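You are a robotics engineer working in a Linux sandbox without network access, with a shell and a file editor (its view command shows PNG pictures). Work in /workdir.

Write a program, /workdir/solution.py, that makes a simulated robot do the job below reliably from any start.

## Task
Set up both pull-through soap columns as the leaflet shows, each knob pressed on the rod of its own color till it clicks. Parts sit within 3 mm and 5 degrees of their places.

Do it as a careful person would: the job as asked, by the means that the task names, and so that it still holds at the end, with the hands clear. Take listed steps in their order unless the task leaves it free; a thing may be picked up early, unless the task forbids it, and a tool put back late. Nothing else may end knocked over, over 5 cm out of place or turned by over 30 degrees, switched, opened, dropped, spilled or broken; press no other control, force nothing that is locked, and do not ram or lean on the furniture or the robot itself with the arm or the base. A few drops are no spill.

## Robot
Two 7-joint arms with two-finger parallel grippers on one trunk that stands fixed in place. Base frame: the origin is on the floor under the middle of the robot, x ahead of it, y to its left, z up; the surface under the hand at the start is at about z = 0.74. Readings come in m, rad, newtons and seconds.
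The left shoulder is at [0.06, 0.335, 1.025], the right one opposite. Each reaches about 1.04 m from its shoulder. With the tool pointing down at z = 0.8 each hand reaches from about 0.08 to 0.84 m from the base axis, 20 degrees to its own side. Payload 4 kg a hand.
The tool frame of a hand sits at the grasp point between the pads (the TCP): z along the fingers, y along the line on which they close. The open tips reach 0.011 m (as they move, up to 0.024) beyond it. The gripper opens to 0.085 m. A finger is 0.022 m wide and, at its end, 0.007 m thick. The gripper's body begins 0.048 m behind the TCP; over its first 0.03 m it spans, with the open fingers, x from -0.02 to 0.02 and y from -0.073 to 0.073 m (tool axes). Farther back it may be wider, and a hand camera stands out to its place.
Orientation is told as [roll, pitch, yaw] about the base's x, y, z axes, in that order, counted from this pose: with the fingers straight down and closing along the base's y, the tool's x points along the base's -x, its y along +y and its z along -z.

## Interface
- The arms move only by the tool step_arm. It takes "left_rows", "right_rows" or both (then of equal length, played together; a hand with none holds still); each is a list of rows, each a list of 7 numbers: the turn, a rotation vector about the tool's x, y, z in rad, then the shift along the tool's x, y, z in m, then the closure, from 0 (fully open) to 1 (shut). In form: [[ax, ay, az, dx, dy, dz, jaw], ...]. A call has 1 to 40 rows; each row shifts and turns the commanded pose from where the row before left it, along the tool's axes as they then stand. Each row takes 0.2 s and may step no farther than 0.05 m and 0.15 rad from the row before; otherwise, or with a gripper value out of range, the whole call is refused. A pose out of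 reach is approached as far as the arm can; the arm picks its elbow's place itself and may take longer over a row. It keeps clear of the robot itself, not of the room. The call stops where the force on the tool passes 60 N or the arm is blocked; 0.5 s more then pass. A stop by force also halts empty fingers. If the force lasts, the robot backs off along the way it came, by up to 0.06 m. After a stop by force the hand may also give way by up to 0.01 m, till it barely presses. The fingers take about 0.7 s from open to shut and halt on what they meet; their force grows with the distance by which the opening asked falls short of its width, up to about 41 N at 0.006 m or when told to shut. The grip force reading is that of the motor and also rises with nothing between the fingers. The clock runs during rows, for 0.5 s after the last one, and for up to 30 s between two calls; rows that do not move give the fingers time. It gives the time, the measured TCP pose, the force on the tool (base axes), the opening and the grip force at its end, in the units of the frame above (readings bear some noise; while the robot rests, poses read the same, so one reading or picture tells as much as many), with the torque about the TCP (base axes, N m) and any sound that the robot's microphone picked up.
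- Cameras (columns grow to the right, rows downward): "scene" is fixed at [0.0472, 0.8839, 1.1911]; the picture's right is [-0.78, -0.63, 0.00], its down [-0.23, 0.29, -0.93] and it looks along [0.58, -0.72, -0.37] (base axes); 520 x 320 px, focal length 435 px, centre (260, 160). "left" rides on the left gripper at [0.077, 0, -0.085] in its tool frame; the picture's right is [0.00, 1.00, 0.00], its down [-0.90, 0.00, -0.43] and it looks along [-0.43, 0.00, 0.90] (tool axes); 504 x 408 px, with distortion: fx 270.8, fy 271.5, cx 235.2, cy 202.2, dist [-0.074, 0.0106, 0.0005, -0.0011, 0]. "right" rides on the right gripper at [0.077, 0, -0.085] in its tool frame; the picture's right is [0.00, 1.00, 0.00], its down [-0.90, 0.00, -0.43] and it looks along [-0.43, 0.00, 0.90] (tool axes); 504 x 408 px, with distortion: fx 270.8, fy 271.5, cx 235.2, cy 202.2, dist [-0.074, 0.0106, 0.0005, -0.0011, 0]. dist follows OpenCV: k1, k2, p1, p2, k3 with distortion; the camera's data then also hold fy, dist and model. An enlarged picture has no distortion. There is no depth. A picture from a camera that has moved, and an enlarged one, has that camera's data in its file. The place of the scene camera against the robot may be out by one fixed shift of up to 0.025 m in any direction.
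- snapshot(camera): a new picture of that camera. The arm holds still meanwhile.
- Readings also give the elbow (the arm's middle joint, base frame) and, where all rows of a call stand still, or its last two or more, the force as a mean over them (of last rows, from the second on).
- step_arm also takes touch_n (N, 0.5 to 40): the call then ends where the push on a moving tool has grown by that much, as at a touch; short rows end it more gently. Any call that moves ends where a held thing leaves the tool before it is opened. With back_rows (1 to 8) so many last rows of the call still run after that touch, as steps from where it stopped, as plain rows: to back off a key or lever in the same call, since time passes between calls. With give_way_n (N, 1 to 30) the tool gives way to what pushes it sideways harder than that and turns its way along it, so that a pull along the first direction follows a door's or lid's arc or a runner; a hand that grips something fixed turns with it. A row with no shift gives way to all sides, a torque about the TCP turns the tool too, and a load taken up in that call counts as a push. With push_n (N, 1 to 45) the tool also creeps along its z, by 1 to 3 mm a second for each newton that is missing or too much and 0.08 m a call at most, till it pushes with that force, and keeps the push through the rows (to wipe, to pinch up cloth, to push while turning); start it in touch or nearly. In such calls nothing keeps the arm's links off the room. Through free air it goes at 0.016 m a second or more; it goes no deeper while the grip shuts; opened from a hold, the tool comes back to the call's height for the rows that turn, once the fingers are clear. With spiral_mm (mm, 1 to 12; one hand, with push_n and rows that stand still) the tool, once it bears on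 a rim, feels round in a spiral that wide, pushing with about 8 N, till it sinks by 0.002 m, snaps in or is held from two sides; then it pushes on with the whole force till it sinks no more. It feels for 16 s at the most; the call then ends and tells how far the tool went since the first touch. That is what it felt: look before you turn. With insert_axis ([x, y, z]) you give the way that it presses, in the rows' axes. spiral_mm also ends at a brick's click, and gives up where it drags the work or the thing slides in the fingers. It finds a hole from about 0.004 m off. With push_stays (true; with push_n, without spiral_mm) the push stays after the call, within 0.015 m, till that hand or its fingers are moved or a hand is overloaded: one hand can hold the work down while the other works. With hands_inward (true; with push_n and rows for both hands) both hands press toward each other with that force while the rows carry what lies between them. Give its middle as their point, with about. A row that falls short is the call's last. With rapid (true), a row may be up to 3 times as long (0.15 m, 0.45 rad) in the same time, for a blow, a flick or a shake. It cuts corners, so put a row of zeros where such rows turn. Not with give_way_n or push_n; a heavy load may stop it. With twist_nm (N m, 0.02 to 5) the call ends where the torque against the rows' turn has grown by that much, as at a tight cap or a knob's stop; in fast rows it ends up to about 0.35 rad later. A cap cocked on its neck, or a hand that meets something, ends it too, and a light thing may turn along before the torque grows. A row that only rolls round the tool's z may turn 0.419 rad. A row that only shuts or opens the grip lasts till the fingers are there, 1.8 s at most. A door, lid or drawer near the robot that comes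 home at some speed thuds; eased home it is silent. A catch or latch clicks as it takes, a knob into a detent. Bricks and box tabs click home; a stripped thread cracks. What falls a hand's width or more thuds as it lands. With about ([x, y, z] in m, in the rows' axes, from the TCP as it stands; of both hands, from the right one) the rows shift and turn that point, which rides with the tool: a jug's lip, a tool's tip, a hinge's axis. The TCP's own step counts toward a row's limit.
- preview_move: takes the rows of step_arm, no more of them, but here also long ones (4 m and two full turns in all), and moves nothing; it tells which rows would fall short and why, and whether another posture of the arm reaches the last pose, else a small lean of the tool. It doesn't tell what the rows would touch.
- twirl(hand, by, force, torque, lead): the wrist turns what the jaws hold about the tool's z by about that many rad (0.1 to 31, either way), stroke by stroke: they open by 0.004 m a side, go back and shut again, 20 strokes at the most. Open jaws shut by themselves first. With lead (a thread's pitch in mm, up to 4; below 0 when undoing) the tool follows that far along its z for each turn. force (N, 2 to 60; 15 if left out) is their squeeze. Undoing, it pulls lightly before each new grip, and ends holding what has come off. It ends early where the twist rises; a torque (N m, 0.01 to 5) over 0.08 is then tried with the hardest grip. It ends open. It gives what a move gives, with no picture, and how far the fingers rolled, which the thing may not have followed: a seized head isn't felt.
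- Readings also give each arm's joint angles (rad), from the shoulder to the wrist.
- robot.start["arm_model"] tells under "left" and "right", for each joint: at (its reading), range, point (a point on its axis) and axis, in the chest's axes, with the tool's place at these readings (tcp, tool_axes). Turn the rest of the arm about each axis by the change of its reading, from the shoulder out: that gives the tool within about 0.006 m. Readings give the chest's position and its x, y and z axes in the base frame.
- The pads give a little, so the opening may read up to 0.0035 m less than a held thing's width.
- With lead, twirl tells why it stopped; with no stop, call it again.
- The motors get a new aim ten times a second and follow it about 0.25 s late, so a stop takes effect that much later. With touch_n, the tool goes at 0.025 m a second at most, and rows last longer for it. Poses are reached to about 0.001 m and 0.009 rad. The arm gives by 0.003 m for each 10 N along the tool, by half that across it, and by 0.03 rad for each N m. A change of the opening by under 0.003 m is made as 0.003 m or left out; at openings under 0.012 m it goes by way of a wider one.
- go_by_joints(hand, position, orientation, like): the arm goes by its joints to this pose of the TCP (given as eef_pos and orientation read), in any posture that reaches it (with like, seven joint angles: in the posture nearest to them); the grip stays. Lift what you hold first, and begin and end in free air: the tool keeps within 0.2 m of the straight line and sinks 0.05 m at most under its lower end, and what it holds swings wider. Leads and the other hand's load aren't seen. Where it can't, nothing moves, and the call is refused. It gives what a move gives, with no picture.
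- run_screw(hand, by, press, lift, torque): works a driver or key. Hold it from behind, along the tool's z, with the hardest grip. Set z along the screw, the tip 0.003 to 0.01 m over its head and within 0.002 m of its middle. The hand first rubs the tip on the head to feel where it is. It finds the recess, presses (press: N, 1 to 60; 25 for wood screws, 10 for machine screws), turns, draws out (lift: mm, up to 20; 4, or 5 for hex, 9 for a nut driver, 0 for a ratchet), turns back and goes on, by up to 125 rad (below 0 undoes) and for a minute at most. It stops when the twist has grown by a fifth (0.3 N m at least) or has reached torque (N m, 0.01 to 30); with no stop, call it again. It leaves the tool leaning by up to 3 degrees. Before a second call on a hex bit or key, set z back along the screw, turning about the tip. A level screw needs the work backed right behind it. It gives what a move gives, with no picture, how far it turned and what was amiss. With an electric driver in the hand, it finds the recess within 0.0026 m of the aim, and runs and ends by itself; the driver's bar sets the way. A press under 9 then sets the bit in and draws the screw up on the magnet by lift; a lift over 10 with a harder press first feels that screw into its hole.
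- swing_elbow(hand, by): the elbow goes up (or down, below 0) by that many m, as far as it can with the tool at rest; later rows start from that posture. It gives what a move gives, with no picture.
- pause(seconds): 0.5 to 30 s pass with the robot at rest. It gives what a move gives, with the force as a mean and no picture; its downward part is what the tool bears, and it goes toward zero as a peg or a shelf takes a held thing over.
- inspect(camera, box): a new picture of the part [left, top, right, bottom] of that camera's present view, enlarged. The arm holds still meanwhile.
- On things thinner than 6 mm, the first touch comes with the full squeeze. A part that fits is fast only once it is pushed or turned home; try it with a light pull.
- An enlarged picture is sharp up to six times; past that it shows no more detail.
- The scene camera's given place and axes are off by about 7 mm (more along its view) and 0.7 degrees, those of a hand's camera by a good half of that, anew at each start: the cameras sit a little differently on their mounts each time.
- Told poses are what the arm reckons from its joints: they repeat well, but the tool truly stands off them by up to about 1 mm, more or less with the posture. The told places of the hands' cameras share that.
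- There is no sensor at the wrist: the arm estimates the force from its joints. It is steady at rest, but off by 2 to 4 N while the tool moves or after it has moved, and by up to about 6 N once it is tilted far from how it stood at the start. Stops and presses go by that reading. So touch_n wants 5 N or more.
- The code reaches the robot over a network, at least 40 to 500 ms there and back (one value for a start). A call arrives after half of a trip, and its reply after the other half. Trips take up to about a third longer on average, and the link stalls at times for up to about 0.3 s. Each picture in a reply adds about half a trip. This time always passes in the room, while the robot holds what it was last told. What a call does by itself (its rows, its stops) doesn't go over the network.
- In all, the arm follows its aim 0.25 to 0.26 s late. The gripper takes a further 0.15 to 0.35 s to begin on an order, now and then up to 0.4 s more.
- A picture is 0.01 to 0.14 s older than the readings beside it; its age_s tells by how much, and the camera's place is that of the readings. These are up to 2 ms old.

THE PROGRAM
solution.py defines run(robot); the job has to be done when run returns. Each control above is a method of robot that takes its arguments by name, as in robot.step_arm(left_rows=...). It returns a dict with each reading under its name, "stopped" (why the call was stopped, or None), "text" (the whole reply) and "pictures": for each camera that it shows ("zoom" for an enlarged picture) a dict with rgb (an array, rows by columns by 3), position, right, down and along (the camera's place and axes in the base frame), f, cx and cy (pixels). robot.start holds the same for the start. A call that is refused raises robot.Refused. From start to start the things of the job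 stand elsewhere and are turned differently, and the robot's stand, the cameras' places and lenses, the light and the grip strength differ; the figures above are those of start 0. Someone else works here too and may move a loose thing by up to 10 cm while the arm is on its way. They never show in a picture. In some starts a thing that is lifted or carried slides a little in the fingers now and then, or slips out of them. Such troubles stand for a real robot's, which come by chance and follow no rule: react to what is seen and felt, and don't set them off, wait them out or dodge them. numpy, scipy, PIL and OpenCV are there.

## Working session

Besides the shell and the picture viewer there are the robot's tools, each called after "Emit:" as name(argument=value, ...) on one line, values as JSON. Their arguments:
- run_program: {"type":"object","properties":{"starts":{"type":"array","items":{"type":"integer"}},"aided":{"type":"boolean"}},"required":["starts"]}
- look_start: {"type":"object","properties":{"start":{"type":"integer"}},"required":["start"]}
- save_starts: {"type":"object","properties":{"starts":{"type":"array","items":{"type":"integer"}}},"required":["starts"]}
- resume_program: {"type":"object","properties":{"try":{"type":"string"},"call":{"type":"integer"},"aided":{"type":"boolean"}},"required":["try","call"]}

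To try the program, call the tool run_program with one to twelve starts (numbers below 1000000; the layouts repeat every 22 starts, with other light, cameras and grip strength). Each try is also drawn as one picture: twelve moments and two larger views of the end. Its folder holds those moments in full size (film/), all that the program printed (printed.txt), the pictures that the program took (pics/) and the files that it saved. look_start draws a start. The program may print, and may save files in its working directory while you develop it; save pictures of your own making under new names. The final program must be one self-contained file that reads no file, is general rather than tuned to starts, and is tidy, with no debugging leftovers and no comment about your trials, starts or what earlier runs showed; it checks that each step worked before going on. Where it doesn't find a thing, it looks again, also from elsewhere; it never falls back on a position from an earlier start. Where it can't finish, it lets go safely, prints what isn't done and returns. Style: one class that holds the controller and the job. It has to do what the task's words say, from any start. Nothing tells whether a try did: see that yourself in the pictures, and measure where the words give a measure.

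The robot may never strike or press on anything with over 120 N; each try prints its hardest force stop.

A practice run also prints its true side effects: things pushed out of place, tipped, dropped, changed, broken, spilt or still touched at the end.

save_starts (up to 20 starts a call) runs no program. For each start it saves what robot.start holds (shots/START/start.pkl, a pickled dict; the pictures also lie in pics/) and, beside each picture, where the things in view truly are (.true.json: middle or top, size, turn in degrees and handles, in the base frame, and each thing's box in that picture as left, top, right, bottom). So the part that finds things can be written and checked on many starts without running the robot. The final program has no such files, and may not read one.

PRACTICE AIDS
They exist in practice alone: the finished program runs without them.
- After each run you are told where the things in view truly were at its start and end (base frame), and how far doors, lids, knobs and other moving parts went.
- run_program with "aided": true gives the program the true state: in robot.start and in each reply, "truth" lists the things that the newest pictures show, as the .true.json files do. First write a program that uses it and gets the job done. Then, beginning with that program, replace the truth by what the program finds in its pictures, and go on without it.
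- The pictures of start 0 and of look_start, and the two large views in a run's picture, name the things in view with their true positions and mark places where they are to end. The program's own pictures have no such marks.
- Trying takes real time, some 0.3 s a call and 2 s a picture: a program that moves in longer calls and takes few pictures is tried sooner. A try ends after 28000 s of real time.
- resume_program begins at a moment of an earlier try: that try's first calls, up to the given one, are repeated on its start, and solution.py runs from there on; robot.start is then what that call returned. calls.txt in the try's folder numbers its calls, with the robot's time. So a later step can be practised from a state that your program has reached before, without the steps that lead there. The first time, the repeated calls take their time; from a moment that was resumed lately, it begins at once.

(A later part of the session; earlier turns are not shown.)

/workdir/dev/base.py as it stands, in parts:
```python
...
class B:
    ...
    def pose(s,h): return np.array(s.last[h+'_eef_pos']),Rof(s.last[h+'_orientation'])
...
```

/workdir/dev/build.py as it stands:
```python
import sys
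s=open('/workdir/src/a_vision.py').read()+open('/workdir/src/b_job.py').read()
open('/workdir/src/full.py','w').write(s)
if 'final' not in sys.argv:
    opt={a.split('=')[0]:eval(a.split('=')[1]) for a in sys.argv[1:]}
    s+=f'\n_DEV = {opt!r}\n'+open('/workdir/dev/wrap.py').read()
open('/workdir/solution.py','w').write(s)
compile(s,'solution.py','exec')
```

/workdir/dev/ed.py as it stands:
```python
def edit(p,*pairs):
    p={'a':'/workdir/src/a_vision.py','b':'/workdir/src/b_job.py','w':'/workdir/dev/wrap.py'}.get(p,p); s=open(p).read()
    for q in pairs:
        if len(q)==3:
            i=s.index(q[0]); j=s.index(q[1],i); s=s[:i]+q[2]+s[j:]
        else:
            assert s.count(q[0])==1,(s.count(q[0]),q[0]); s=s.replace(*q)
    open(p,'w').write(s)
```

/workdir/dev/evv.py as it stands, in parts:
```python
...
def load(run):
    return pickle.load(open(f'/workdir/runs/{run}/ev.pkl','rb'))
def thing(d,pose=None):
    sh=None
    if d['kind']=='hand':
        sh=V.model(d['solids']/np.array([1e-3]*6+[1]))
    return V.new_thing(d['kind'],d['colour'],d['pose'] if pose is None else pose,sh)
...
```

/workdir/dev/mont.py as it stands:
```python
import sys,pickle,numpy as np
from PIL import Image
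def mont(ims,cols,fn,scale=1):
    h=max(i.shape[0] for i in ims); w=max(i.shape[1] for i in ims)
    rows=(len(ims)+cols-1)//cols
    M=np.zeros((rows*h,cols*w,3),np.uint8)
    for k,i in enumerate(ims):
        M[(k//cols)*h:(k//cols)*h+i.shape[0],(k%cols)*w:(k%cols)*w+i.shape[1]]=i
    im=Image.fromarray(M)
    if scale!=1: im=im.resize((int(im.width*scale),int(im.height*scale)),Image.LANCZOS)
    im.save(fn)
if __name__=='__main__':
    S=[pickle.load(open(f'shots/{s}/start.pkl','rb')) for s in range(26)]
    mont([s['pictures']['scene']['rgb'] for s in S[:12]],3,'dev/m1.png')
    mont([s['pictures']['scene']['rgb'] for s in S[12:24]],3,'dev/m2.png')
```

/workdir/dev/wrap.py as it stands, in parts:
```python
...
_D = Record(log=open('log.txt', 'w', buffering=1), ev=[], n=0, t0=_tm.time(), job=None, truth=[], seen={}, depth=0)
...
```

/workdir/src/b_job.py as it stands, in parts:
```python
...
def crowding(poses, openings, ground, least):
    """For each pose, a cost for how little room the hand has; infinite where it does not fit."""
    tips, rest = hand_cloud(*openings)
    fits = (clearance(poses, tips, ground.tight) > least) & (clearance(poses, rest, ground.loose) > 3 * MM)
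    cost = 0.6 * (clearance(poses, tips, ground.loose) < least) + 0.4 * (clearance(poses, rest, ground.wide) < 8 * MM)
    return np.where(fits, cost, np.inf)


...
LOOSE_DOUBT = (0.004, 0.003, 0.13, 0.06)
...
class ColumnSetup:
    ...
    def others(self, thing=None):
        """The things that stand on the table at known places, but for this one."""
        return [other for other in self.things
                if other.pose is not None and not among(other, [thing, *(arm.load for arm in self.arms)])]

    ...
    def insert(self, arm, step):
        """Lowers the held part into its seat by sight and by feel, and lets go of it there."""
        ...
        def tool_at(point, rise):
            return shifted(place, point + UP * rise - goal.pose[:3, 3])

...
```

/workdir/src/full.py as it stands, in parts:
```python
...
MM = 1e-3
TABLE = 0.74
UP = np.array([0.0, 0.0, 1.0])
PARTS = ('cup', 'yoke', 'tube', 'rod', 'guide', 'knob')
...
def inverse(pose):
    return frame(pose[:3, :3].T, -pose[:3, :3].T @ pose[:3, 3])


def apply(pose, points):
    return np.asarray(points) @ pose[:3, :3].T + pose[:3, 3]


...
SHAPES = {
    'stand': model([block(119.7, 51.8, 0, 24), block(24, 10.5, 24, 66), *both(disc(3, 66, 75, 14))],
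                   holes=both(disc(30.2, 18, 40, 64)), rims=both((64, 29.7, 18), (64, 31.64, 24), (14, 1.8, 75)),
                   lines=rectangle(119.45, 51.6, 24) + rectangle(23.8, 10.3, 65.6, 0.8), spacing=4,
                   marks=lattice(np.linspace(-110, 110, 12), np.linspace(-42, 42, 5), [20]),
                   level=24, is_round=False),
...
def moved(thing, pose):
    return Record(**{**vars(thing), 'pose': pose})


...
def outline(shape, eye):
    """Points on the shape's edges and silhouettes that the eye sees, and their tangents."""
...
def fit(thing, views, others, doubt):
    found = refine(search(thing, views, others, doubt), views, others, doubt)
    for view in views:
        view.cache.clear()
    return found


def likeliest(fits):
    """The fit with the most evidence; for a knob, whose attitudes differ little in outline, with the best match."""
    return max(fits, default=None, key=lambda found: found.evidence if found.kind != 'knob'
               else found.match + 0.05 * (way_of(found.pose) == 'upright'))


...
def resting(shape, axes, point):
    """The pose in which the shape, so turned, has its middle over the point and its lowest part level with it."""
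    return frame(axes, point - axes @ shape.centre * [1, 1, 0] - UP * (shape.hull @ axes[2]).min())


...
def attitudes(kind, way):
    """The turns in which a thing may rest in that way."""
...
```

Emit:
run_program(starts=[2,7,8,15,16], aided=true)

```text
start 2: the program ran to its end; ended at 625 s after 459 calls; force stops 0; side effects: none; picture: runs/012_start2/film.png
truly, at the start (base frame, m): column stand middle [0.489, 0.049, 0.777], turned 68.0 degrees; double ring yoke middle [0.551, 0.411, 0.75], turned -97.0 degrees; end cup middle [0.334, 0.282, 0.756], turned 80.0 degrees; column tube middle [0.428, 0.417, 0.791], turned 30.0 degrees; pink disc rod middle [0.404, 0.238, 0.809], turned 147.0 degrees; spoked rod guide middle [0.344, 0.417, 0.753], turned -86.0 degrees; end cup middle [0.292, -0.15, 0.755], turned 103.0 degrees; column tube middle [0.522, -0.158, 0.788], turned 69.0 degrees; teal disc rod middle [0.353, -0.27, 0.809], turned -51.0 degrees; spoked rod guide middle [0.454, -0.274, 0.753], turned -93.0 degrees; pink knob middle [0.376, -0.375, 0.757], turned 57.0 degrees; teal knob middle [0.305, -0.391, 0.755], turned -118.0 degrees; right column parts board middle [0.376, -0.273, 0.746], turned -93.0 degrees; left column parts board middle [0.409, 0.347, 0.746], turned -97.0 degrees; column mould leaflet middle [0.727, -0.063, 0.873], turned -93.0 degrees
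truly, at the end (base frame, m): column stand middle [0.489, 0.049, 0.777], turned 68.0 degrees; double ring yoke middle [0.49, 0.049, 0.81], turned -112.0 degrees; end cup middle [0.513, 0.108, 0.767], turned 65.0 degrees; column tube middle [0.513, 0.108, 0.806], turned 32.0 degrees; pink disc rod middle [0.513, 0.108, 0.824], turned 146.0 degrees; spoked rod guide middle [0.36, 0.06, 0.747], turned -162.0 degrees; end cup middle [0.466, -0.01, 0.767], turned 104.0 degrees; column tube middle [0.467, -0.01, 0.806], turned 70.0 degrees; teal disc rod middle [0.468, -0.01, 0.824], turned -52.0 degrees; spoked rod guide middle [0.454, -0.274, 0.753], turned -93.0 degrees; pink knob middle [0.376, -0.375, 0.757], turned 57.0 degrees; teal knob middle [0.301, -0.391, 0.754], turned -118.0 degrees; left column parts board middle [0.409, 0.347, 0.746], turned -97.0 degrees; right column parts board middle [0.376, -0.273, 0.746], turned -93.0 degrees
solution.py:629: RuntimeWarning: Mean of empty slice.
  side = np.linalg.svd(points[:, :2] - points[:, :2].mean(0), full_matrices=False)[0].sum(1) > 0
  ret = um.true_divide(
Mishap: the guide cannot be put down as it is held.
Mishap: the guide cannot be put down as it is held.
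Not done: white guide, white guide, teal knob, pink knob.

start 7: the program ran to its end; ended at 711 s after 546 calls; force stops 0; side effects: none; picture: runs/012_start7/film.png
truly, at the start (base frame, m): column stand middle [0.539, 0.01, 0.777], turned 152.0 degrees; double ring yoke middle [0.598, 0.233, 0.75], turned -115.0 degrees; end cup middle [0.336, 0.339, 0.755], turned -38.0 degrees; column tube middle [0.524, 0.386, 0.791], turned -64.0 degrees; pink disc rod middle [0.487, 0.276, 0.809], turned -113.0 degrees; spoked rod guide middle [0.643, 0.394, 0.752], turned -113.0 degrees; end cup middle [0.574, -0.249, 0.756], turned -101.0 degrees; column tube middle [0.561, -0.326, 0.791], turned 85.0 degrees; teal disc rod middle [0.431, -0.353, 0.809], turned 55.0 degrees; spoked rod guide middle [0.348, -0.357, 0.752], turned -22.0 degrees; pink knob middle [0.682, -0.315, 0.751], turned -112.0 degrees; teal knob middle [0.502, -0.163, 0.757], turned -108.0 degrees; left column parts board middle [0.507, 0.322, 0.746], turned -113.0 degrees; right column parts board middle [0.514, -0.267, 0.746], turned -90.0 degrees; column mould leaflet middle [0.912, -0.019, 0.873], turned -82.0 degrees
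truly, at the end (base frame, m): column stand middle [0.539, 0.01, 0.777], turned 152.0 degrees; double ring yoke middle [0.54, 0.009, 0.81], turned -27.0 degrees; end cup middle [0.483, 0.039, 0.767], turned -38.0 degrees; column tube middle [0.482, 0.038, 0.806], turned -63.0 degrees; pink disc rod middle [0.481, 0.038, 0.824], turned -113.0 degrees; spoked rod guide middle [0.399, -0.061, 0.747], turned -128.0 degrees; end cup middle [0.597, -0.019, 0.767], turned -56.0 degrees; column tube middle [0.596, -0.019, 0.806], turned 85.0 degrees; teal disc rod middle [0.596, -0.019, 0.824], turned 55.0 degrees; spoked rod guide middle [0.348, -0.357, 0.752], turned -22.0 degrees; pink knob middle [0.682, -0.315, 0.751], turned -112.0 degrees; teal knob middle [0.502, -0.163, 0.757], turned -108.0 degrees; left column parts board middle [0.507, 0.322, 0.746], turned -113.0 degrees; right column parts board middle [0.514, -0.267, 0.746], turned -90.0 degrees
solution.py:629: RuntimeWarning: Mean of empty slice.
  side = np.linalg.svd(points[:, :2] - points[:, :2].mean(0), full_matrices=False)[0].sum(1) > 0
  ret = um.true_divide(
Mishap: the yoke slipped out of the left hand.
Mishap: the guide is no longer where it was.
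Not done: white guide, white guide, teal knob, pink knob.

start 8: the program ran to its end; ended at 737 s after 542 calls; force stops 0; side effects: none; picture: runs/012_start8/film.png
truly, at the start (base frame, m): column stand middle [0.469, 0.08, 0.777], turned 56.0 degrees; double ring yoke middle [0.587, 0.354, 0.75], turned 2.0 degrees; end cup middle [0.372, 0.327, 0.756], turned 121.0 degrees; column tube middle [0.45, 0.443, 0.791], turned -20.0 degrees; pink disc rod middle [0.293, 0.396, 0.809], turned -99.0 degrees; spoked rod guide middle [0.323, 0.476, 0.752], turned 131.0 degrees; end cup middle [0.302, -0.232, 0.756], turned 18.0 degrees; column tube middle [0.511, -0.334, 0.791], turned -93.0 degrees; teal disc rod middle [0.461, -0.259, 0.809], turned -29.0 degrees; spoked rod guide middle [0.543, -0.127, 0.752], turned -90.0 degrees; pink knob middle [0.303, -0.329, 0.757], turned 175.0 degrees; teal knob middle [0.492, -0.193, 0.757], turned -178.0 degrees; right column parts board middle [0.436, -0.259, 0.746], turned -84.0 degrees; left column parts board middle [0.44, 0.36, 0.746], turned -90.0 degrees; column mould leaflet middle [0.807, -0.037, 0.873], turned -92.0 degrees
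truly, at the end (base frame, m): column stand middle [0.469, 0.08, 0.777], turned 56.0 degrees; double ring yoke middle [0.469, 0.079, 0.81], turned 56.0 degrees; end cup middle [0.505, 0.133, 0.767], turned 124.0 degrees; column tube middle [0.505, 0.133, 0.806], turned -20.0 degrees; pink disc rod middle [0.505, 0.132, 0.824], turned -99.0 degrees; spoked rod guide middle [0.506, 0.132, 0.852], turned 159.0 degrees; end cup middle [0.433, 0.027, 0.767], turned 18.0 degrees; column tube middle [0.433, 0.027, 0.806], turned -94.0 degrees; teal disc rod middle [0.432, 0.028, 0.824], turned -26.0 degrees; spoked rod guide middle [0.52, -0.059, 0.747], turned -102.0 degrees; pink knob middle [0.303, -0.329, 0.757], turned 175.0 degrees; teal knob middle [0.492, -0.193, 0.757], turned -178.0 degrees; left column parts board middle [0.44, 0.36, 0.746], turned -90.0 degrees; right column parts board middle [0.436, -0.259, 0.746], turned -84.0 degrees
solution.py:629: RuntimeWarning: Mean of empty slice.
  side = np.linalg.svd(points[:, :2] - points[:, :2].mean(0), full_matrices=False)[0].sum(1) > 0
  ret = um.true_divide(
Mishap: the guide cannot be put down as it is held.
Not done: white guide, teal knob, pink knob.

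start 15: the program ran to its end; ended at 738 s after 533 calls; force stops 0; side effects: none; picture: runs/012_start15/film.png
truly, at the start (base frame, m): column stand middle [0.584, 0.021, 0.777], turned -164.0 degrees; double ring yoke middle [0.716, 0.34, 0.75], turned 6.0 degrees; end cup middle [0.415, 0.292, 0.756], turned 3.0 degrees; column tube middle [0.554, 0.422, 0.79], turned 97.0 degrees; pink disc rod middle [0.62, 0.195, 0.809], turned 71.0 degrees; spoked rod guide middle [0.399, 0.392, 0.753], turned 40.0 degrees; end cup middle [0.447, -0.155, 0.756], turned -129.0 degrees; column tube middle [0.669, -0.189, 0.791], turned -124.0 degrees; teal disc rod middle [0.576, -0.252, 0.809], turned -88.0 degrees; spoked rod guide middle [0.413, -0.258, 0.753], turned 41.0 degrees; pink knob middle [0.687, -0.386, 0.752], turned -22.0 degrees; teal knob middle [0.632, -0.284, 0.757], turned -180.0 degrees; right column parts board middle [0.568, -0.229, 0.746], turned -101.0 degrees; left column parts board middle [0.552, 0.301, 0.746], turned -88.0 degrees
truly, at the end (base frame, m): column stand middle [0.584, 0.021, 0.777], turned -164.0 degrees; double ring yoke middle [0.584, 0.022, 0.81], turned 16.0 degrees; end cup middle [0.646, 0.04, 0.767], turned -12.0 degrees; column tube middle [0.646, 0.04, 0.806], turned 97.0 degrees; pink disc rod middle [0.645, 0.04, 0.824], turned 69.0 degrees; spoked rod guide middle [0.396, 0.077, 0.747], turned 33.0 degrees; end cup middle [0.522, 0.004, 0.767], turned -129.0 degrees; column tube middle [0.521, 0.005, 0.806], turned -125.0 degrees; teal disc rod middle [0.52, 0.005, 0.824], turned -90.0 degrees; spoked rod guide middle [0.413, -0.258, 0.753], turned 41.0 degrees; pink knob middle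 [0.687, -0.386, 0.752], turned -22.0 degrees; teal knob middle [0.632, -0.284, 0.757], turned 180.0 degrees; left column parts board middle [0.552, 0.301, 0.746], turned -88.0 degrees; right column parts board middle [0.568, -0.229, 0.746], turned -101.0 degrees
solution.py:629: RuntimeWarning: Mean of empty slice.
  side = np.linalg.svd(points[:, :2] - points[:, :2].mean(0), full_matrices=False)[0].sum(1) > 0
  ret = um.true_divide(
Mishap: the rod stuck 2 mm above its seat.
Mishap: the rod stuck 2 mm above its seat.
Not done: white guide, white guide, teal knob, pink knob.

start 16: the program ran to its end; ended at 679 s after 463 calls; force stops 0; side effects: none; picture: runs/012_start16/film.png
truly, at the start (base frame, m): column stand middle [0.648, -0.025, 0.777], turned 154.0 degrees; double ring yoke middle [0.726, 0.207, 0.75], turned -78.0 degrees; end cup middle [0.439, 0.263, 0.756], turned 73.0 degrees; column tube middle [0.589, 0.427, 0.791], turned 70.0 degrees; pink disc rod middle [0.682, 0.396, 0.809], turned 35.0 degrees; spoked rod guide middle [0.434, 0.42, 0.753], turned 169.0 degrees; end cup middle [0.504, -0.241, 0.756], turned 88.0 degrees; column tube middle [0.68, -0.362, 0.791], turned -67.0 degrees; teal disc rod middle [0.64, -0.263, 0.809], turned -131.0 degrees; spoked rod guide middle [0.462, -0.374, 0.753], turned 41.0 degrees; pink knob middle [0.539, -0.144, 0.752], turned 156.0 degrees; teal knob middle [0.566, -0.286, 0.757], turned 162.0 degrees; right column parts board middle [0.595, -0.282, 0.746], turned -97.0 degrees; left column parts board middle [0.576, 0.324, 0.746], turned -92.0 degrees
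truly, at the end (base frame, m): column stand middle [0.648, -0.025, 0.777], turned 154.0 degrees; double ring yoke middle [0.648, -0.026, 0.81], turned -27.0 degrees; end cup middle [0.591, 0.003, 0.767], turned 88.0 degrees; column tube middle [0.591, 0.003, 0.806], turned 71.0 degrees; pink disc rod middle [0.592, 0.003, 0.824], turned 35.0 degrees; spoked rod guide middle [0.46, 0.019, 0.747], turned 153.0 degrees; end cup middle [0.705, -0.054, 0.767], turned 88.0 degrees; column tube middle [0.705, -0.053, 0.806], turned -52.0 degrees; teal disc rod middle [0.706, -0.053, 0.824], turned -132.0 degrees; spoked rod guide middle [0.462, -0.374, 0.753], turned 41.0 degrees; pink knob middle [0.539, -0.144, 0.752], turned 156.0 degrees; teal knob middle [0.566, -0.286, 0.757], turned 162.0 degrees; left column parts board middle [0.576, 0.324, 0.746], turned -92.0 degrees; right column parts board middle [0.595, -0.282, 0.746], turned -97.0 degrees
solution.py:629: RuntimeWarning: Mean of empty slice.
  side = np.linalg.svd(points[:, :2] - points[:, :2].mean(0), full_matrices=False)[0].sum(1) > 0
  ret = um.true_divide(
Not done: white guide, white guide, teal knob, pink knob.
```

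```bash
cd /workdir; tail -3 /tmp/mem.log; sort -k4 -n /tmp/mem.log | tail -1; grep END runs/012*/log.txt; grep -A40 -m1 "advance guide" runs/012_start16/log.txt | grep -v "  #" | cut -c1-200; grep -E "^ *[0-9.]+ plan guide" runs/012_start2/log.txt | head -8 | cut -c1-160; grep -m22 "^   " runs/012_start2/log.txt | grep -v "#"
```

```text
07:07:14 Mem: 3984 737 2818 13 657 3247 6
07:07:44 Mem: 3984 359 3112 13 742 3624 4
07:08:14 Mem: 3984 354 3124 13 735 3630 1
06:51:11 Mem: 3984 1269 2358 13 580 2715 11
runs/012_start15/log.txt: 738.0 END real 1125 cpu 123 rss 250
runs/012_start16/log.txt: 678.9 END real 996 cpu 113 rss 248
runs/012_start2/log.txt: 624.7 END real 933 cpu 102 rss 248
runs/012_start7/log.txt: 711.0 END real 1098 cpu 145 rss 273
runs/012_start8/log.txt: 736.5 END real 1105 cpu 125 rss 247
 377.8 === advance guide white 1 real 566
 377.8 plan guide left cost 0.25 lean 0 open 73 roll 0.6->1.3 spot [460.0, 20.0, 740.0] t0.0 h141.8 [1.0s ev200]
 383.5 measure guide m0.85 [434.0, 421.3, 746.2] t0.0 h-0.1 ERR [0, 1, 1] tilt 0 [0.2s ev202]
 383.5 plan guide left cost 0.25 lean 0 open 73 roll 0.6->1.3 spot [460.0, 20.0, 740.0] t0.0 h141.8 [1.0s ev202]
 387.3 measure guide m0.85 [433.7, 421.5, 746.2] t0.1 h-0.1 ERR [0, 1, 1] tilt 0 [0.2s ev204]
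 387.3 plan guide left cost 0.25 lean 0 open 73 roll 0.6->1.3 spot [460.0, 20.0, 740.0] t0.0 h141.8 [1.5s ev204]
 400.4 measure_load guide m0.81 in tool [-0.7, 0.8, -23.8] t0.6 h-0.0 ERR [0, 1, 0] tilt 1 [0.1s ev205]
 405.0 release guide rel [188.6, 43.5, -0.2] t0.0 h-12.2
 405.0   TRUTH spoked rod guide [0.46, 0.018, 0.747] 0
 408.0 === advance guide white 1 real 604
 408.0 plan guide left cost 0.02 lean 0 open 73 roll 1.3->1.3 spot [460.0, 20.0, 740.0] t0.0 h141.8 [0.6s ev205]
 410.5 measure guide m0.86 [460.8, 19.7, 740.1] t0.1 h141.7 ERR [1, 2, 1] tilt 0 [0.2s ev208]
 410.5 plan guide left cost 0.12 lean 0 open 73 roll 1.0->1.0 spot [460.0, 20.0, 740.0] t0.0 h141.8 [0.5s ev208]
 413.9 measure guide m0.61 [460.5, 19.7, 740.3] t0.1 h141.7 ERR [1, 2, 1] tilt 0 [0.8s ev217]
 413.9 plan guide left cost 0.02 lean 0 open 73 roll 1.0->1.0 spot [460.0, 20.0, 740.0] t0.0 h141.8 [1.4s ev217]
 424.8 measure_load guide m0.78 in tool [0.3, 0.8, -23.2] t0.1 h0.0 ERR [0, 1, 0] tilt 0 [0.1s ev218]
 429.4 release guide rel [188.6, 43.5, -0.2] t0.0 h-12.2
 432.5 === advance guide white 1 real 640
 432.5 plan guide left cost 0.02 lean 0 open 73 roll 1.0->1.0 spot [460.0, 20.0, 740.0] t0.0 h141.8 [0.8s ev218]
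 337.1 plan guide left cost 0.34 lean 0 open 73 roll 0.6->1.2 spot [380.0, 100.0, 740.0] t0.0 h143.7 [0.7s ev194]
 341.7 plan guide left cost 0.34 lean 0 open 73 roll 0.6->1.2 spot [380.0, 100.0, 740.0] t0.0 h143.7 [0.8s ev196]
 344.9 plan guide left cost 0.35 lean 0 open 73 roll 0.6->1.2 spot [380.0, 100.0, 740.0] t0.0 h143.7 [1.4s ev198]
 368.6 plan guide right cost 1.23 lean 0 open 73 roll 2.0->2.9 seat [0.4s ev199]
 373.0 plan guide right cost 1.21 lean 0 open 73 roll 2.0->2.9 seat [0.3s ev201]
 375.8 plan guide right cost 1.21 lean 0 open 73 roll 2.1->2.9 seat [0.3s ev219]
 442.1 plan guide left cost 0.11 lean 0 open 73 roll 1.6->1.6 spot [360.0, 60.0, 740.0] t0.0 h137.5 [0.6s ev236]
 445.6 plan guide left cost 0.11 lean 0 open 73 roll 1.6->1.6 spot [360.0, 60.0, 740.0] t0.0 h137.5 [0.6s ev238]
   0.0 === advance cup orange -1 real 0
   leaflet white m0.93 [730.1, -59.5, 740.3] t0.1 h-2.8
   stand brown m0.82 [488.8, 49.4, 740.3] t0.1 h68.0
   board tan m0.81 [409.1, 347.3, 739.6] t0.1 h82.5
   board tan m0.87 [376.7, -272.4, 739.8] t0.0 h86.5
   cup orange m0.94 [334.3, 282.4, 745.5] t0.1 h0.0
   cup orange m0.90 [293.5, -151.5, 745.4] t10.4 h-0.2
   yoke black m0.86 [551.7, 411.2, 746.5] t0.1 h82.7
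   rod teal m0.76 [354.1, -270.1, 747.9] t0.2 h0.0
   rod pink m0.81 [404.2, 237.7, 748.1] t0.3 h-0.0
   guide white m0.75 [455.1, -273.2, 746.9] t0.2 h-0.1
   guide white m0.82 [345.1, 417.7, 745.1] t0.2 h0.1
   knob teal m0.85 [303.3, -386.9, 746.4] t21.1 h2.1
   knob pink m0.84 [376.5, -374.0, 747.9] t0.2 h0.0
   ring brown m0.89 [402.8, 297.7, 739.8] t0.0 h0.0
   ring brown m0.87 [380.3, -222.5, 741.5] t0.0 h0.0
   tube None m0.66 [521.8, -164.6, 744.5] t9.5 h-0.4
   tube None m0.68 [428.4, 417.3, 745.7] t0.2 h-0.0 [42.9s ev80]
```

```bash
cd /workdir && grep -B12 -m1 "TROUBLE" runs/012_start15/log.txt | cut -c1-190; grep -E "measure_load rod|release rod" runs/012_start15/log.txt | cut -c1-140; grep -B8 "TROUBLE.*no longer" runs/012_start7/log.txt | cut -c1-160; grep -h "measure_load" runs/012*/log.txt | grep -v guide | awk '{print $3,$4,$7,$8,$9,$10,$13,$14,$15,$17}' | sort | column -c 200; python - <<'EOF'
import sys; sys.path[:0]=['/workdir/src']
from full import *
for k in SHAPES:
  for way in ('upright','lying','inverted'):
    if k in PARTS or way=='upright':
        sh=SHAPES[k]; pose=resting(sh,attitudes(k,way)[0],UP*TABLE); h=apply(pose,UP*sh.level*MM if way=='upright' else sh.centre)[2]
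        p=apply(pose,outline(sh,apply(inverse(pose),[0,0,3]))[0]); n=(abs(p[:,2]-h)<(15 if way=='upright' else 30)*MM).sum()
        if n<20: print(k,way,len(p),n)
EOF
```

```text
 334.9   #218 l n1  [621.9, 197.1, 872.4] F [0.9, -2.6, -1.2] w 8.1 j [1.3, 0.2, 1.1, 1.9]
 336.4   #219 l n3  [621.8, 197.5, 897.4] F [0.9, -2.3, -4.4] w 8.1 j [1.2, 0.2, 1.2, 1.9]
 337.6   #220 l n12  [664.4, 61.5, 993.2] F [0.2, -1.1, -2.5] w 8.1 j [0.4, 0.2, 1.7, 1.8]
 340.7   fit[197] locate_stand stand m0.87 rel [2.5, 0.3, -1.6] t0.0 h0.1
 340.7 measure_load rod m0.79 in tool [-1.6, -0.2, -124.7] t0.6 h-0.0 ERR [2, 2, 1] tilt 1 [0.1s ev199]
 340.7   fit[199] entries tube m0.89 rel [64.6, -0.5, 22.4] t0.1 h0.0
 340.7   #224 l n3  [647.6, 41.1, 991.7] F [0.6, -0.2, -1.3] w 8.1 j [0.5, 0.2, 1.7, 1.8]
 342.9   #225 l n3  [647.4, 40.9, 980.3] F [0.2, -0.9, -1.5] w 8.1 j [0.6, 0.2, 1.6, 1.8]
 344.1   #226 l n30 {'touch_n': 8} [647.7, 40.3, 886.9] F [-1.4, -1.3, 4.8] w 8.1 j [0.8, 0.2, 1.4, 1.7]
 350.8   #227 l n4 {'touch_n': 12} [648.0, 40.3, 886.8] F [-2.2, -0.9, 9.9] w 8.1 j [0.8, 0.2, 1.4, 1.7]
 352.2   #228 l n4 {'touch_n': 16} [648.1, 40.2, 887.1] F [-5.1, -0.3, 16.5] w 8.1 j [0.8, 0.2, 1.4, 1.7]
 353.7   #229 l n13  [647.7, 41.3, 977.7] F [1.8, -0.3, -1.4] w 8.1 j [0.6, 0.2, 1.6, 1.8]
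 356.9 TROUBLE RuntimeError('the rod stuck 2 mm above its seat')
 306.5 measure_load rod m0.85 in tool [-0.7, -1.2, -125.2] t0.2 h0.0 ERR [0, -2, 1] tilt 0 [0.1s ev187]
 316.6 release rod rel [-66.0, 1.5, 20.9] t0.3 h-65.4
 340.7 measure_load rod m0.79 in tool [-1.6, -0.2, -124.7] t0.6 h-0.0 ERR [2, 2, 1] tilt 1 [0.1s ev199]
 358.6 measure_load rod m0.82 in tool [-1.5, -0.7, -124.8] t0.4 h0.0 ERR [2, 1, 1] tilt 0 [0.1s ev202]
 379.8 measure_load rod m0.87 in tool [-1.2, -0.8, -124.7] t0.3 h0.0 ERR [1, 1, 1] tilt 0 [0.1s ev204]
 384.1 release rod rel [-184.5, 32.4, 0.8] t0.0 h118.6
 437.6 measure_load rod m0.83 in tool [24.6, 0.6, -126.5] t12.5 h-0.0 ERR [0, 0, 1] tilt 0 [0.1s ev226]
 449.2 release rod rel [65.1, 0.9, 22.4] t0.4 h-155.8
 583.8   #445 l n22  [351.1, 449.4, 1051.4] F [0.4, 0.1, 0.2] w 85.3 j [1.8, 0.0, 1.3, 2.7]
 589.5 plan guide right cost 0.08 lean 0 open 73 roll 1.5->1.5 spot [400.0, -60.0, 740.0] t0.0 h-141.0 [0.7s ev313]
 589.5   #447 r n13  [400.0, -60.0, 929.7] F [-0.5, -0.5, -0.7] w 73.1 j [1.7, 0.2, 1.0, 1.4]
 592.9 measure guide m0.83 [401.0, -59.5, 740.4] t0.2 h-141.2 ERR [0, 1, 1] tilt 0 [0.2s ev316]
 592.9 plan guide right cost 0.08 lean 0 open 73 roll 1.5->1.5 spot [400.0, -60.0, 740.0] t0.0 h-141.0 [0.8s ev316]
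 592.9   #451 r n5  [401.7, -60.4, 797.2] F [0.5, 0.1, -0.5] w 73.1 j [1.9, 0.4, 0.7, 1.3]
 596.2 measure guide m0.32 [401.4, -59.6, 740.3] t0.2 h-141.2 ERR [0, 0, 1] tilt 0 [0.9s ev325]
 596.2 find guide NONE [4.3s ev334]
 596.2 TROUBLE RuntimeError('the guide is no longer where it was')
leaflet upright 2 0
tube inverted 152 0
rod inverted 92 0bash: column: command not found
```

```bash
cd /workdir && python dev/evv.py 012_start7 316 317 317r c3 && grep -h "measure_load" runs/012*/log.txt | grep -v guide | awk '{printf "%s %s %s%s%s %s E%s%s%s\n", $3,$4,$7,$8,$9,$10,$13,$14,$15}' | sort | paste - - - | cut -c1-200
```

```text
cup m0.67 [-3.0,0.2,-30.9] t11.9 E[-1,0,0]	cup m0.73 [-0.5,0.9,-29.1] t0.1 E[0,-1,-1]	cup m0.74 [-0.4,-0.8,-30.0] t0.1 E[2,1,0]
cup m0.76 [-4.2,0.3,-30.7] t11.9 E[1,0,0]	cup m0.76 [0.5,-0.8,-29.9] t0.4 E[-1,2,0]	cup m0.76 [1.0,0.7,-29.0] t0.2 E[0,1,0]
cup m0.77 [0.8,-0.6,-29.7] t0.3 E[0,1,0]	cup m0.79 [-0.1,-0.3,-29.1] t0.1 E[0,0,0]	cup m0.80 [-0.3,-0.6,-29.3] t0.1 E[0,0,0]
cup m0.80 [0.1,1.3,-29.8] t0.0 E[1,0,1]	cup m0.84 [0.3,0.6,-29.6] t0.2 E[0,0,0]	rod m0.74 [-0.8,0.6,-126.0] t0.7 E[0,0,1]
rod m0.78 [0.4,0.6,-123.8] t0.2 E[0,1,0]	rod m0.79 [-1.6,-0.2,-124.7] t0.6 E[2,2,1]	rod m0.80 [24.5,0.7,-124.6] t11.9 E[1,0,0]
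rod m0.82 [-1.5,-0.7,-124.8] t0.4 E[2,1,1]	rod m0.83 [-0.7,0.8,-125.0] t0.2 E[1,1,1]	rod m0.83 [24.6,0.6,-126.5] t12.5 E[0,0,1]
rod m0.84 [0.7,0.8,-125.6] t0.7 E[0,2,0]	rod m0.85 [-0.7,-1.2,-125.2] t0.2 E[0,-2,1]	rod m0.85 [0.6,0.3,-125.3] t0.3 E[1,1,0]
rod m0.85 [1.3,0.7,-125.9] t0.3 E[2,0,-1]	rod m0.86 [-1.5,0.8,-125.3] t0.6 E[1,0,0]	rod m0.87 [-1.2,-0.8,-124.7] t0.3 E[1,1,1]
tube m0.35 [-1.6,0.7,-93.1] t3.1 E[1,0,-7]	tube m0.35 [-15.4,0.5,-86.2] t11.4 E[1,-1,1]	tube m0.41 [0.9,-0.3,-87.4] t0.3 E[0,-1,0]
tube m0.62 [-0.6,0.5,-86.8] t0.2 E[0,1,0]	tube m0.62 [1.2,-0.1,-86.9] t0.5 E[2,0,0]	tube m0.63 [0.1,-0.2,-88.0] t0.3 E[-1,1,0]
tube m0.67 [-0.1,0.7,-86.5] t0.2 E[0,1,0]	tube m0.67 [0.7,-0.2,-87.2] t0.2 E[1,1,0]	tube m0.71 [0.5,-0.7,-87.5] t0.7 E[-1,1,-1]
tube m0.72 [0.5,-0.4,-87.6] t0.4 E[0,0,-1]	yoke m0.83 [1.2,-0.0,-26.3] t0.2 E[-1,0,0]	yoke m0.84 [-0.6,-0.5,-26.4] t0.4 E[0,0,1]
yoke m0.86 [0.3,0.0,-25.2] t0.6 E[1,0,0]	yoke m0.87 [-0.0,0.6,-26.0] t0.4 E[0,1,0]	yoke m0.91 [0.5,-1.0,-28.3] t12.0 E[0,1,1]
```

View /workdir/dev/m.png

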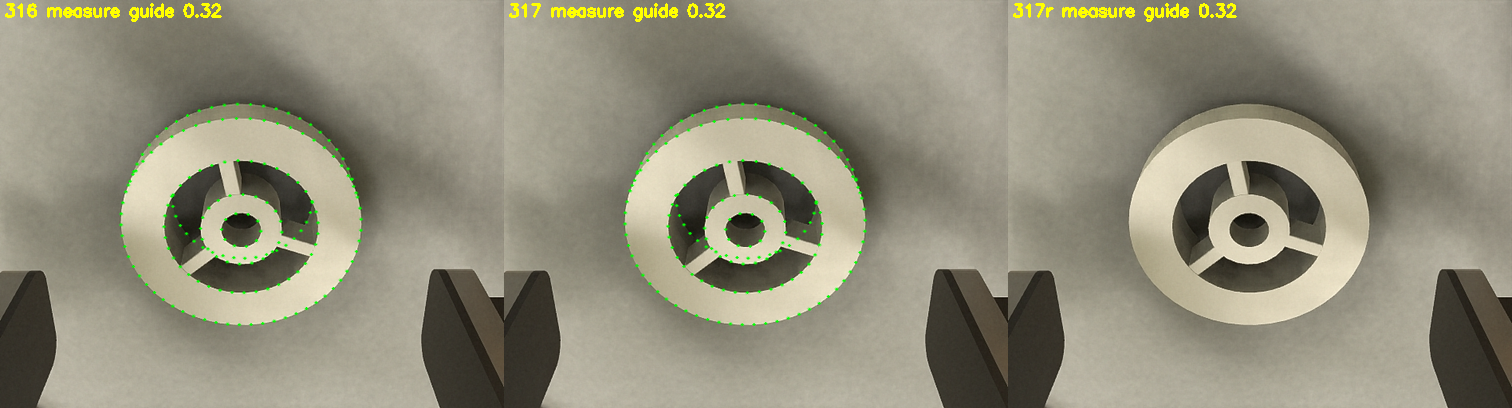

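```bash
cd /workdir && grep -A9 -H "measure_load tube m0.35 in tool \[-1.6" runs/012*/log.txt | cut -c1-190; python - <<'EOF'
import sys,glob; sys.path[:0]=['/workdir/dev','/workdir/src']
import evv, numpy as np
for r in ('2','7','8','15','16'):
    ev,_=evv.load('012_start'+r)
    L=[(i,e) for i,e in enumerate(ev) if e['who']=='measure_load' and e['start']['kind']=='tube']
    by={}
    for i,e in L: by.setdefault(e['clock'],[]).append((i,e))
    for c,l in by.items():
        b=max(l,key=lambda q:q[1]['evidence']); print(r,c,'first',l[0][0],round(l[0][1]['match'],2),'best',b[0],round(b[1]['match'],2),((b[1]['pose']-l[0][1]['pose'])[:3,3]*1e3).round(1))
EOF
```

```text
runs/012_start2/log.txt: 256.7 measure_load tube m0.35 in tool [-1.6, 0.7, -93.1] t3.1 h-0.0 ERR [1, 0, -7] tilt 0 [0.7s ev163]
runs/012_start2/log.txt- 256.7   fit[163] entries yoke m0.84 rel [-0.3, -0.2, 66.6] t0.4 h0.1
runs/012_start2/log.txt- 256.7   #173 r n2  [463.5, -8.6, 924.2] F [-2.7, 0.1, 0.1] w 51.5 j [1.4, 0.4, 1.2, 1.3]
runs/012_start2/log.txt- 259.3   #174 r n3  [463.5, -8.3, 913.3] F [-2.4, 0.2, -1.5] w 51.5 j [1.4, 0.4, 1.1, 1.3]
runs/012_start2/log.txt- 260.6   #175 r n30 {'touch_n': 8} [463.6, -7.8, 851.0] F [-2.8, -1.7, -0.7] w 51.5 j [1.5, 0.4, 1.0, 1.2]
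runs/012_start2/log.txt- 267.2 release tube rel [-63.8, 0.2, 17.6] t0.0 h-117.5
runs/012_start2/log.txt- 267.2   TRUTH column tube [0.466, -0.011, 0.806] 0
runs/012_start2/log.txt- 267.2   #176 r n1  [463.7, -7.8, 851.2] F [-2.7, -1.6, -0.2] w 63.7 j [1.5, 0.4, 1.0, 1.2]
runs/012_start2/log.txt- 268.5   #177 r n5  [464.1, -7.3, 921.1] F [-1.3, -1.0, 1.0] w 63.7 j [1.4, 0.4, 1.1, 1.3]
runs/012_start2/log.txt- 270.1   fit[164] locate_stand stand m0.86 rel [-0.3, -0.1, 0.0] t0.1 h-0.0
2 222.6 first 121 0.67 best 121 0.67 [0. 0. 0.]
2 256.7 first 141 0.61 best 153 0.61 [-1.6  1.6 -5.5]
7 276.5 first 172 0.63 best 172 0.63 [0. 0. 0.]
7 311.1 first 186 0.62 best 186 0.62 [0. 0. 0.]
8 219.2 first 130 0.72 best 130 0.72 [0. 0. 0.]
8 258.7 first 144 0.62 best 144 0.62 [0. 0. 0.]
15 237.5 first 133 0.67 best 133 0.67 [0. 0. 0.]
15 275.4 first 148 0.6 best 161 0.61 [ 0.1 -0.1 -0.3]
16 250.7 first 139 0.71 best 139 0.71 [0. 0. 0.]
16 288.9 first 149 0.58 best 157 0.59 [0.1 0.1 0.2]
```

```bash
cd /workdir && python - <<'EOF'
import sys; sys.path.insert(0,'/workdir/dev')
from ed import edit
edit('a',("np.linalg.svd(points[:, :2] - points[:, :2].mean(0), full","np.linalg.svd(points[:, :2], full"),
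("def among(",'''def by_edges(thing):
    """The thing, to be told by its edges alone if the hand's shadow would change its colour."""
    return Record(**{**vars(thing), 'colour': None if thing.colour in ('white', 'black') else thing.colour})


def among('''))
edit('b',("# which part. aside: a step back to see past the held part.","LEANS = {",'''# which part. slack: how far the fingertips pass down beside what carries the part; aside: a step back to see past it.
HANDLING = {
    'cup': Record(width=59.4, tips=10, top=20, waists=[2.5], axis=29.7,
                  seat=17, entries=[(24, None)], slack=0, aside=0),
    'yoke': Record(width=24.1, tips=1.8, top=9, waists=[], axis=0,
                   seat=66, entries=[(75, None)], slack=6, aside=0),
    'tube': Record(width=51.6, tips=66, top=90, waists=[50, 34, 66], axis=25.8,
                   seat=21, entries=[(75, 'yoke'), (37, None)], slack=0, aside=0),
    'rod': Record(width=8, tips=101, top=126, waists=[50, 32, 68], axis=13,
                  seat=21, entries=[(111, 'tube')], slack=0, aside=30),
    'guide': Record(width=56, tips=4.5, top=15, waists=[2.5], axis=28,
                    seat=105, entries=[(147, 'rod'), (111, 'tube')], slack=8, aside=45),
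    'knob': Record(width=25, tips=5, top=17, waists=[2.5], axis=12.5,
                   seat=137, entries=[(147, 'rod')], slack=0, aside=20),
}
# The angles between the hand and the part's axis, in degrees, for each way in which a part may rest.
'''),
("step=None, cost=costs[best])","step=None, cost=costs[best], slack=0)"),
("* MM, step=step, cost=0)","* MM, step=step, cost=0,\n                      slack=facts.slack * MM)"),
("room = crowding(poses, (width, width + 12 * MM), ground, least)","room = crowding(poses, (width, width + 12 * MM), ground, least - goal.slack)"),
("""            served.add((grip.family, arm.name))
            states""","            states"),
("""            if not options:
                continue
""","""            if options or len(goals) > 1:
                served.add((grip.family, arm.name))
            if not options:
                continue
"""),
("""        others = self.others(part)
        best = fit(part, views, others, LOOSE_DOUBT)""","""        others, part = self.others(part), by_edges(part)
        best = fit(part, views, others, LOOSE_DOUBT)"""),
("""        guess = moved(part, part.pose)
        guess.colour = None if part.colour in ('white', 'black') else part.colour
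        doubt = (0.002, 0.002, 0.04, 0.03)
""","""        guess, doubt = by_edges(part), (0.002, 0.002, 0.04, 0.03)
"""),
("""            best = max([best] + [fit(moved(guess, pose), [view], [], doubt) for pose in slips], key=lambda found: found.evidence)
""","""            slipped = likeliest([fit(moved(guess, pose), [view], [], doubt) for pose in slips])
            best = slipped if slipped.match > best.match + 0.08 else best
"""),
("way.append(tool_at(bottom, -0.003))","way.append(tool_at(bottom, -0.006))"),
("goal.pose[2, 3] < 1.5 * MM or","goal.pose[2, 3] < 3.2 * MM or"),
("        part.pose, step.done = found.pose, True","        step.done = True"))
edit('w',("f\"{a.load.kind} m{max(e['match'] for e in _D.ev[-1:]):.2f} in tool","f\"{a.load.kind} m{max(e['match'] for e in _D.ev[-22:] if e['who']=='measure_load' and e['clock']==_D.ev[-1]['clock']):.2f} in tool"))
EOF
python dev/build.py; (OMP_NUM_THREADS=1 python dev/mock.py 0 2 3 7 8 & OMP_NUM_THREADS=1 python dev/mock.py 16 15 17 19 20; wait) | grep -v Both;  grep -B3 -A3 -m1 "cannot be put" runs/012_start8/log.txt | cut -c1-170
```

```text
0 cR0/0.1 cL0/0.0 yL0/0.7 tL0/0.0 tR0/0.0 rR0/0.3 rL0/0.1 gL0/0.0 gR0/0.0 kR0/0.6 kR12/1.5 sim 275 cpu 14 reach 0.707
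16 cR12/1.2 cL0/0.0 yL12/1.5 tL0/0.0 tR12/0.8 rR12/0.8 rL0/0.0 gL0/0.0 gR12/0.8 kR12/1.5 kR90*/1.0 kR58*/1.1 kL0/0.6 sim 339 cpu 19 reach 0.712
2 cR0/0.1 cL0/0.1 yL0/0.0 tL0/0.0 tR0/0.1 rR0/0.1 rL0/0.0 gL0/0.0 gR0/0.0 kR12/1.4 kR0/1.1 sim 276 cpu 12 reach 0.680
15 cR0/0.0 cL0/0.0 yL12/0.8 tL0/0.1 tR0/0.0 rR0/0.0 rL0/0.4 gL0/0.2 gR0/0.2 kR0/0.7 kR58*/1.8 kL0/1.1 sim 309 cpu 21 reach 0.713
3 cR0/0.5 cL0/0.1 yL0/0.8 tL0/0.0 tR0/0.2 rR12/0.8 rL0/0.0 gL0/0.0 gR0/0.2 kR0/0.9 kR0/0.7 sim 280 cpu 16 reach 0.711
17 cR0/0.6 cL0/0.5 yL0/0.7 tL0/0.0 tR0/0.0 rR0/0.0 rL0/0.0 gL0/0.2 gR0/0.0 kR0/0.6 kR0/0.7 sim 277 cpu 12 reach 0.693
7 cR0/0.1 cL12/0.7 yL0/0.8 tL0/0.0 tR0/0.0 rR0/0.0 rL0/0.0 gL0/0.1 gR0/0.3 kR0/0.6 kR0/0.6 sim 280 cpu 13 reach 0.687
19 cL0/0.5 cL0/0.1 yL0/0.1 tL0/0.0 tR0/0.0 rR0/0.1 rL0/0.0 gR0/1.7 gR0/0.0 kR0/0.7 kR0/0.1 sim 285 cpu 13 reach 0.700
8 cR0/0.4 cL0/0.0 yL0/0.7 tL0/0.0 tR0/0.0 rR0/0.0 rL0/0.1 gL0/0.1 gR0/0.1 kR0/0.6 kR22/1.9 sim 281 cpu 13 reach 0.631
20 cR0/0.0 cL0/0.0 yL0/0.7 tL0/0.0 tR0/0.0 rR0/0.0 rL0/0.0 gL12/0.9 gR12/0.8 kL0/1.2 kR0/0.7 sim 290 cpu 13 reach 0.677
 385.3   #264 r n11  [475.2, 89.7, 928.0] F [-2.3, -0.4, -2.1] w 56.1 j [1.8, -0.3, 0.4, 0.5]
 388.2   fit[187] locate_stand stand m0.86 rel [-0.3, -0.9, 0.7] t0.0 h-0.0
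 388.2 measure_load guide m0.78 in tool [5.9, 0.7, -26.9] t29.9 h-0.0 ERR [0, 0, -1] tilt 0 [0.1s ev189]
 388.2 TROUBLE RuntimeError('the guide cannot be put down as it is held')
 388.2 === advance guide white 1 real 590
 388.2   #267 r n5  [488.1, 82.4, 929.2] F [-2.2, -1.0, -2.9] w 56.1 j [1.7, -0.3, 0.5, 0.9]
 390.6   fit[189] locate_stand stand m0.80 rel [0.2, 0.0, -0.0] t0.0 h-0.0
```

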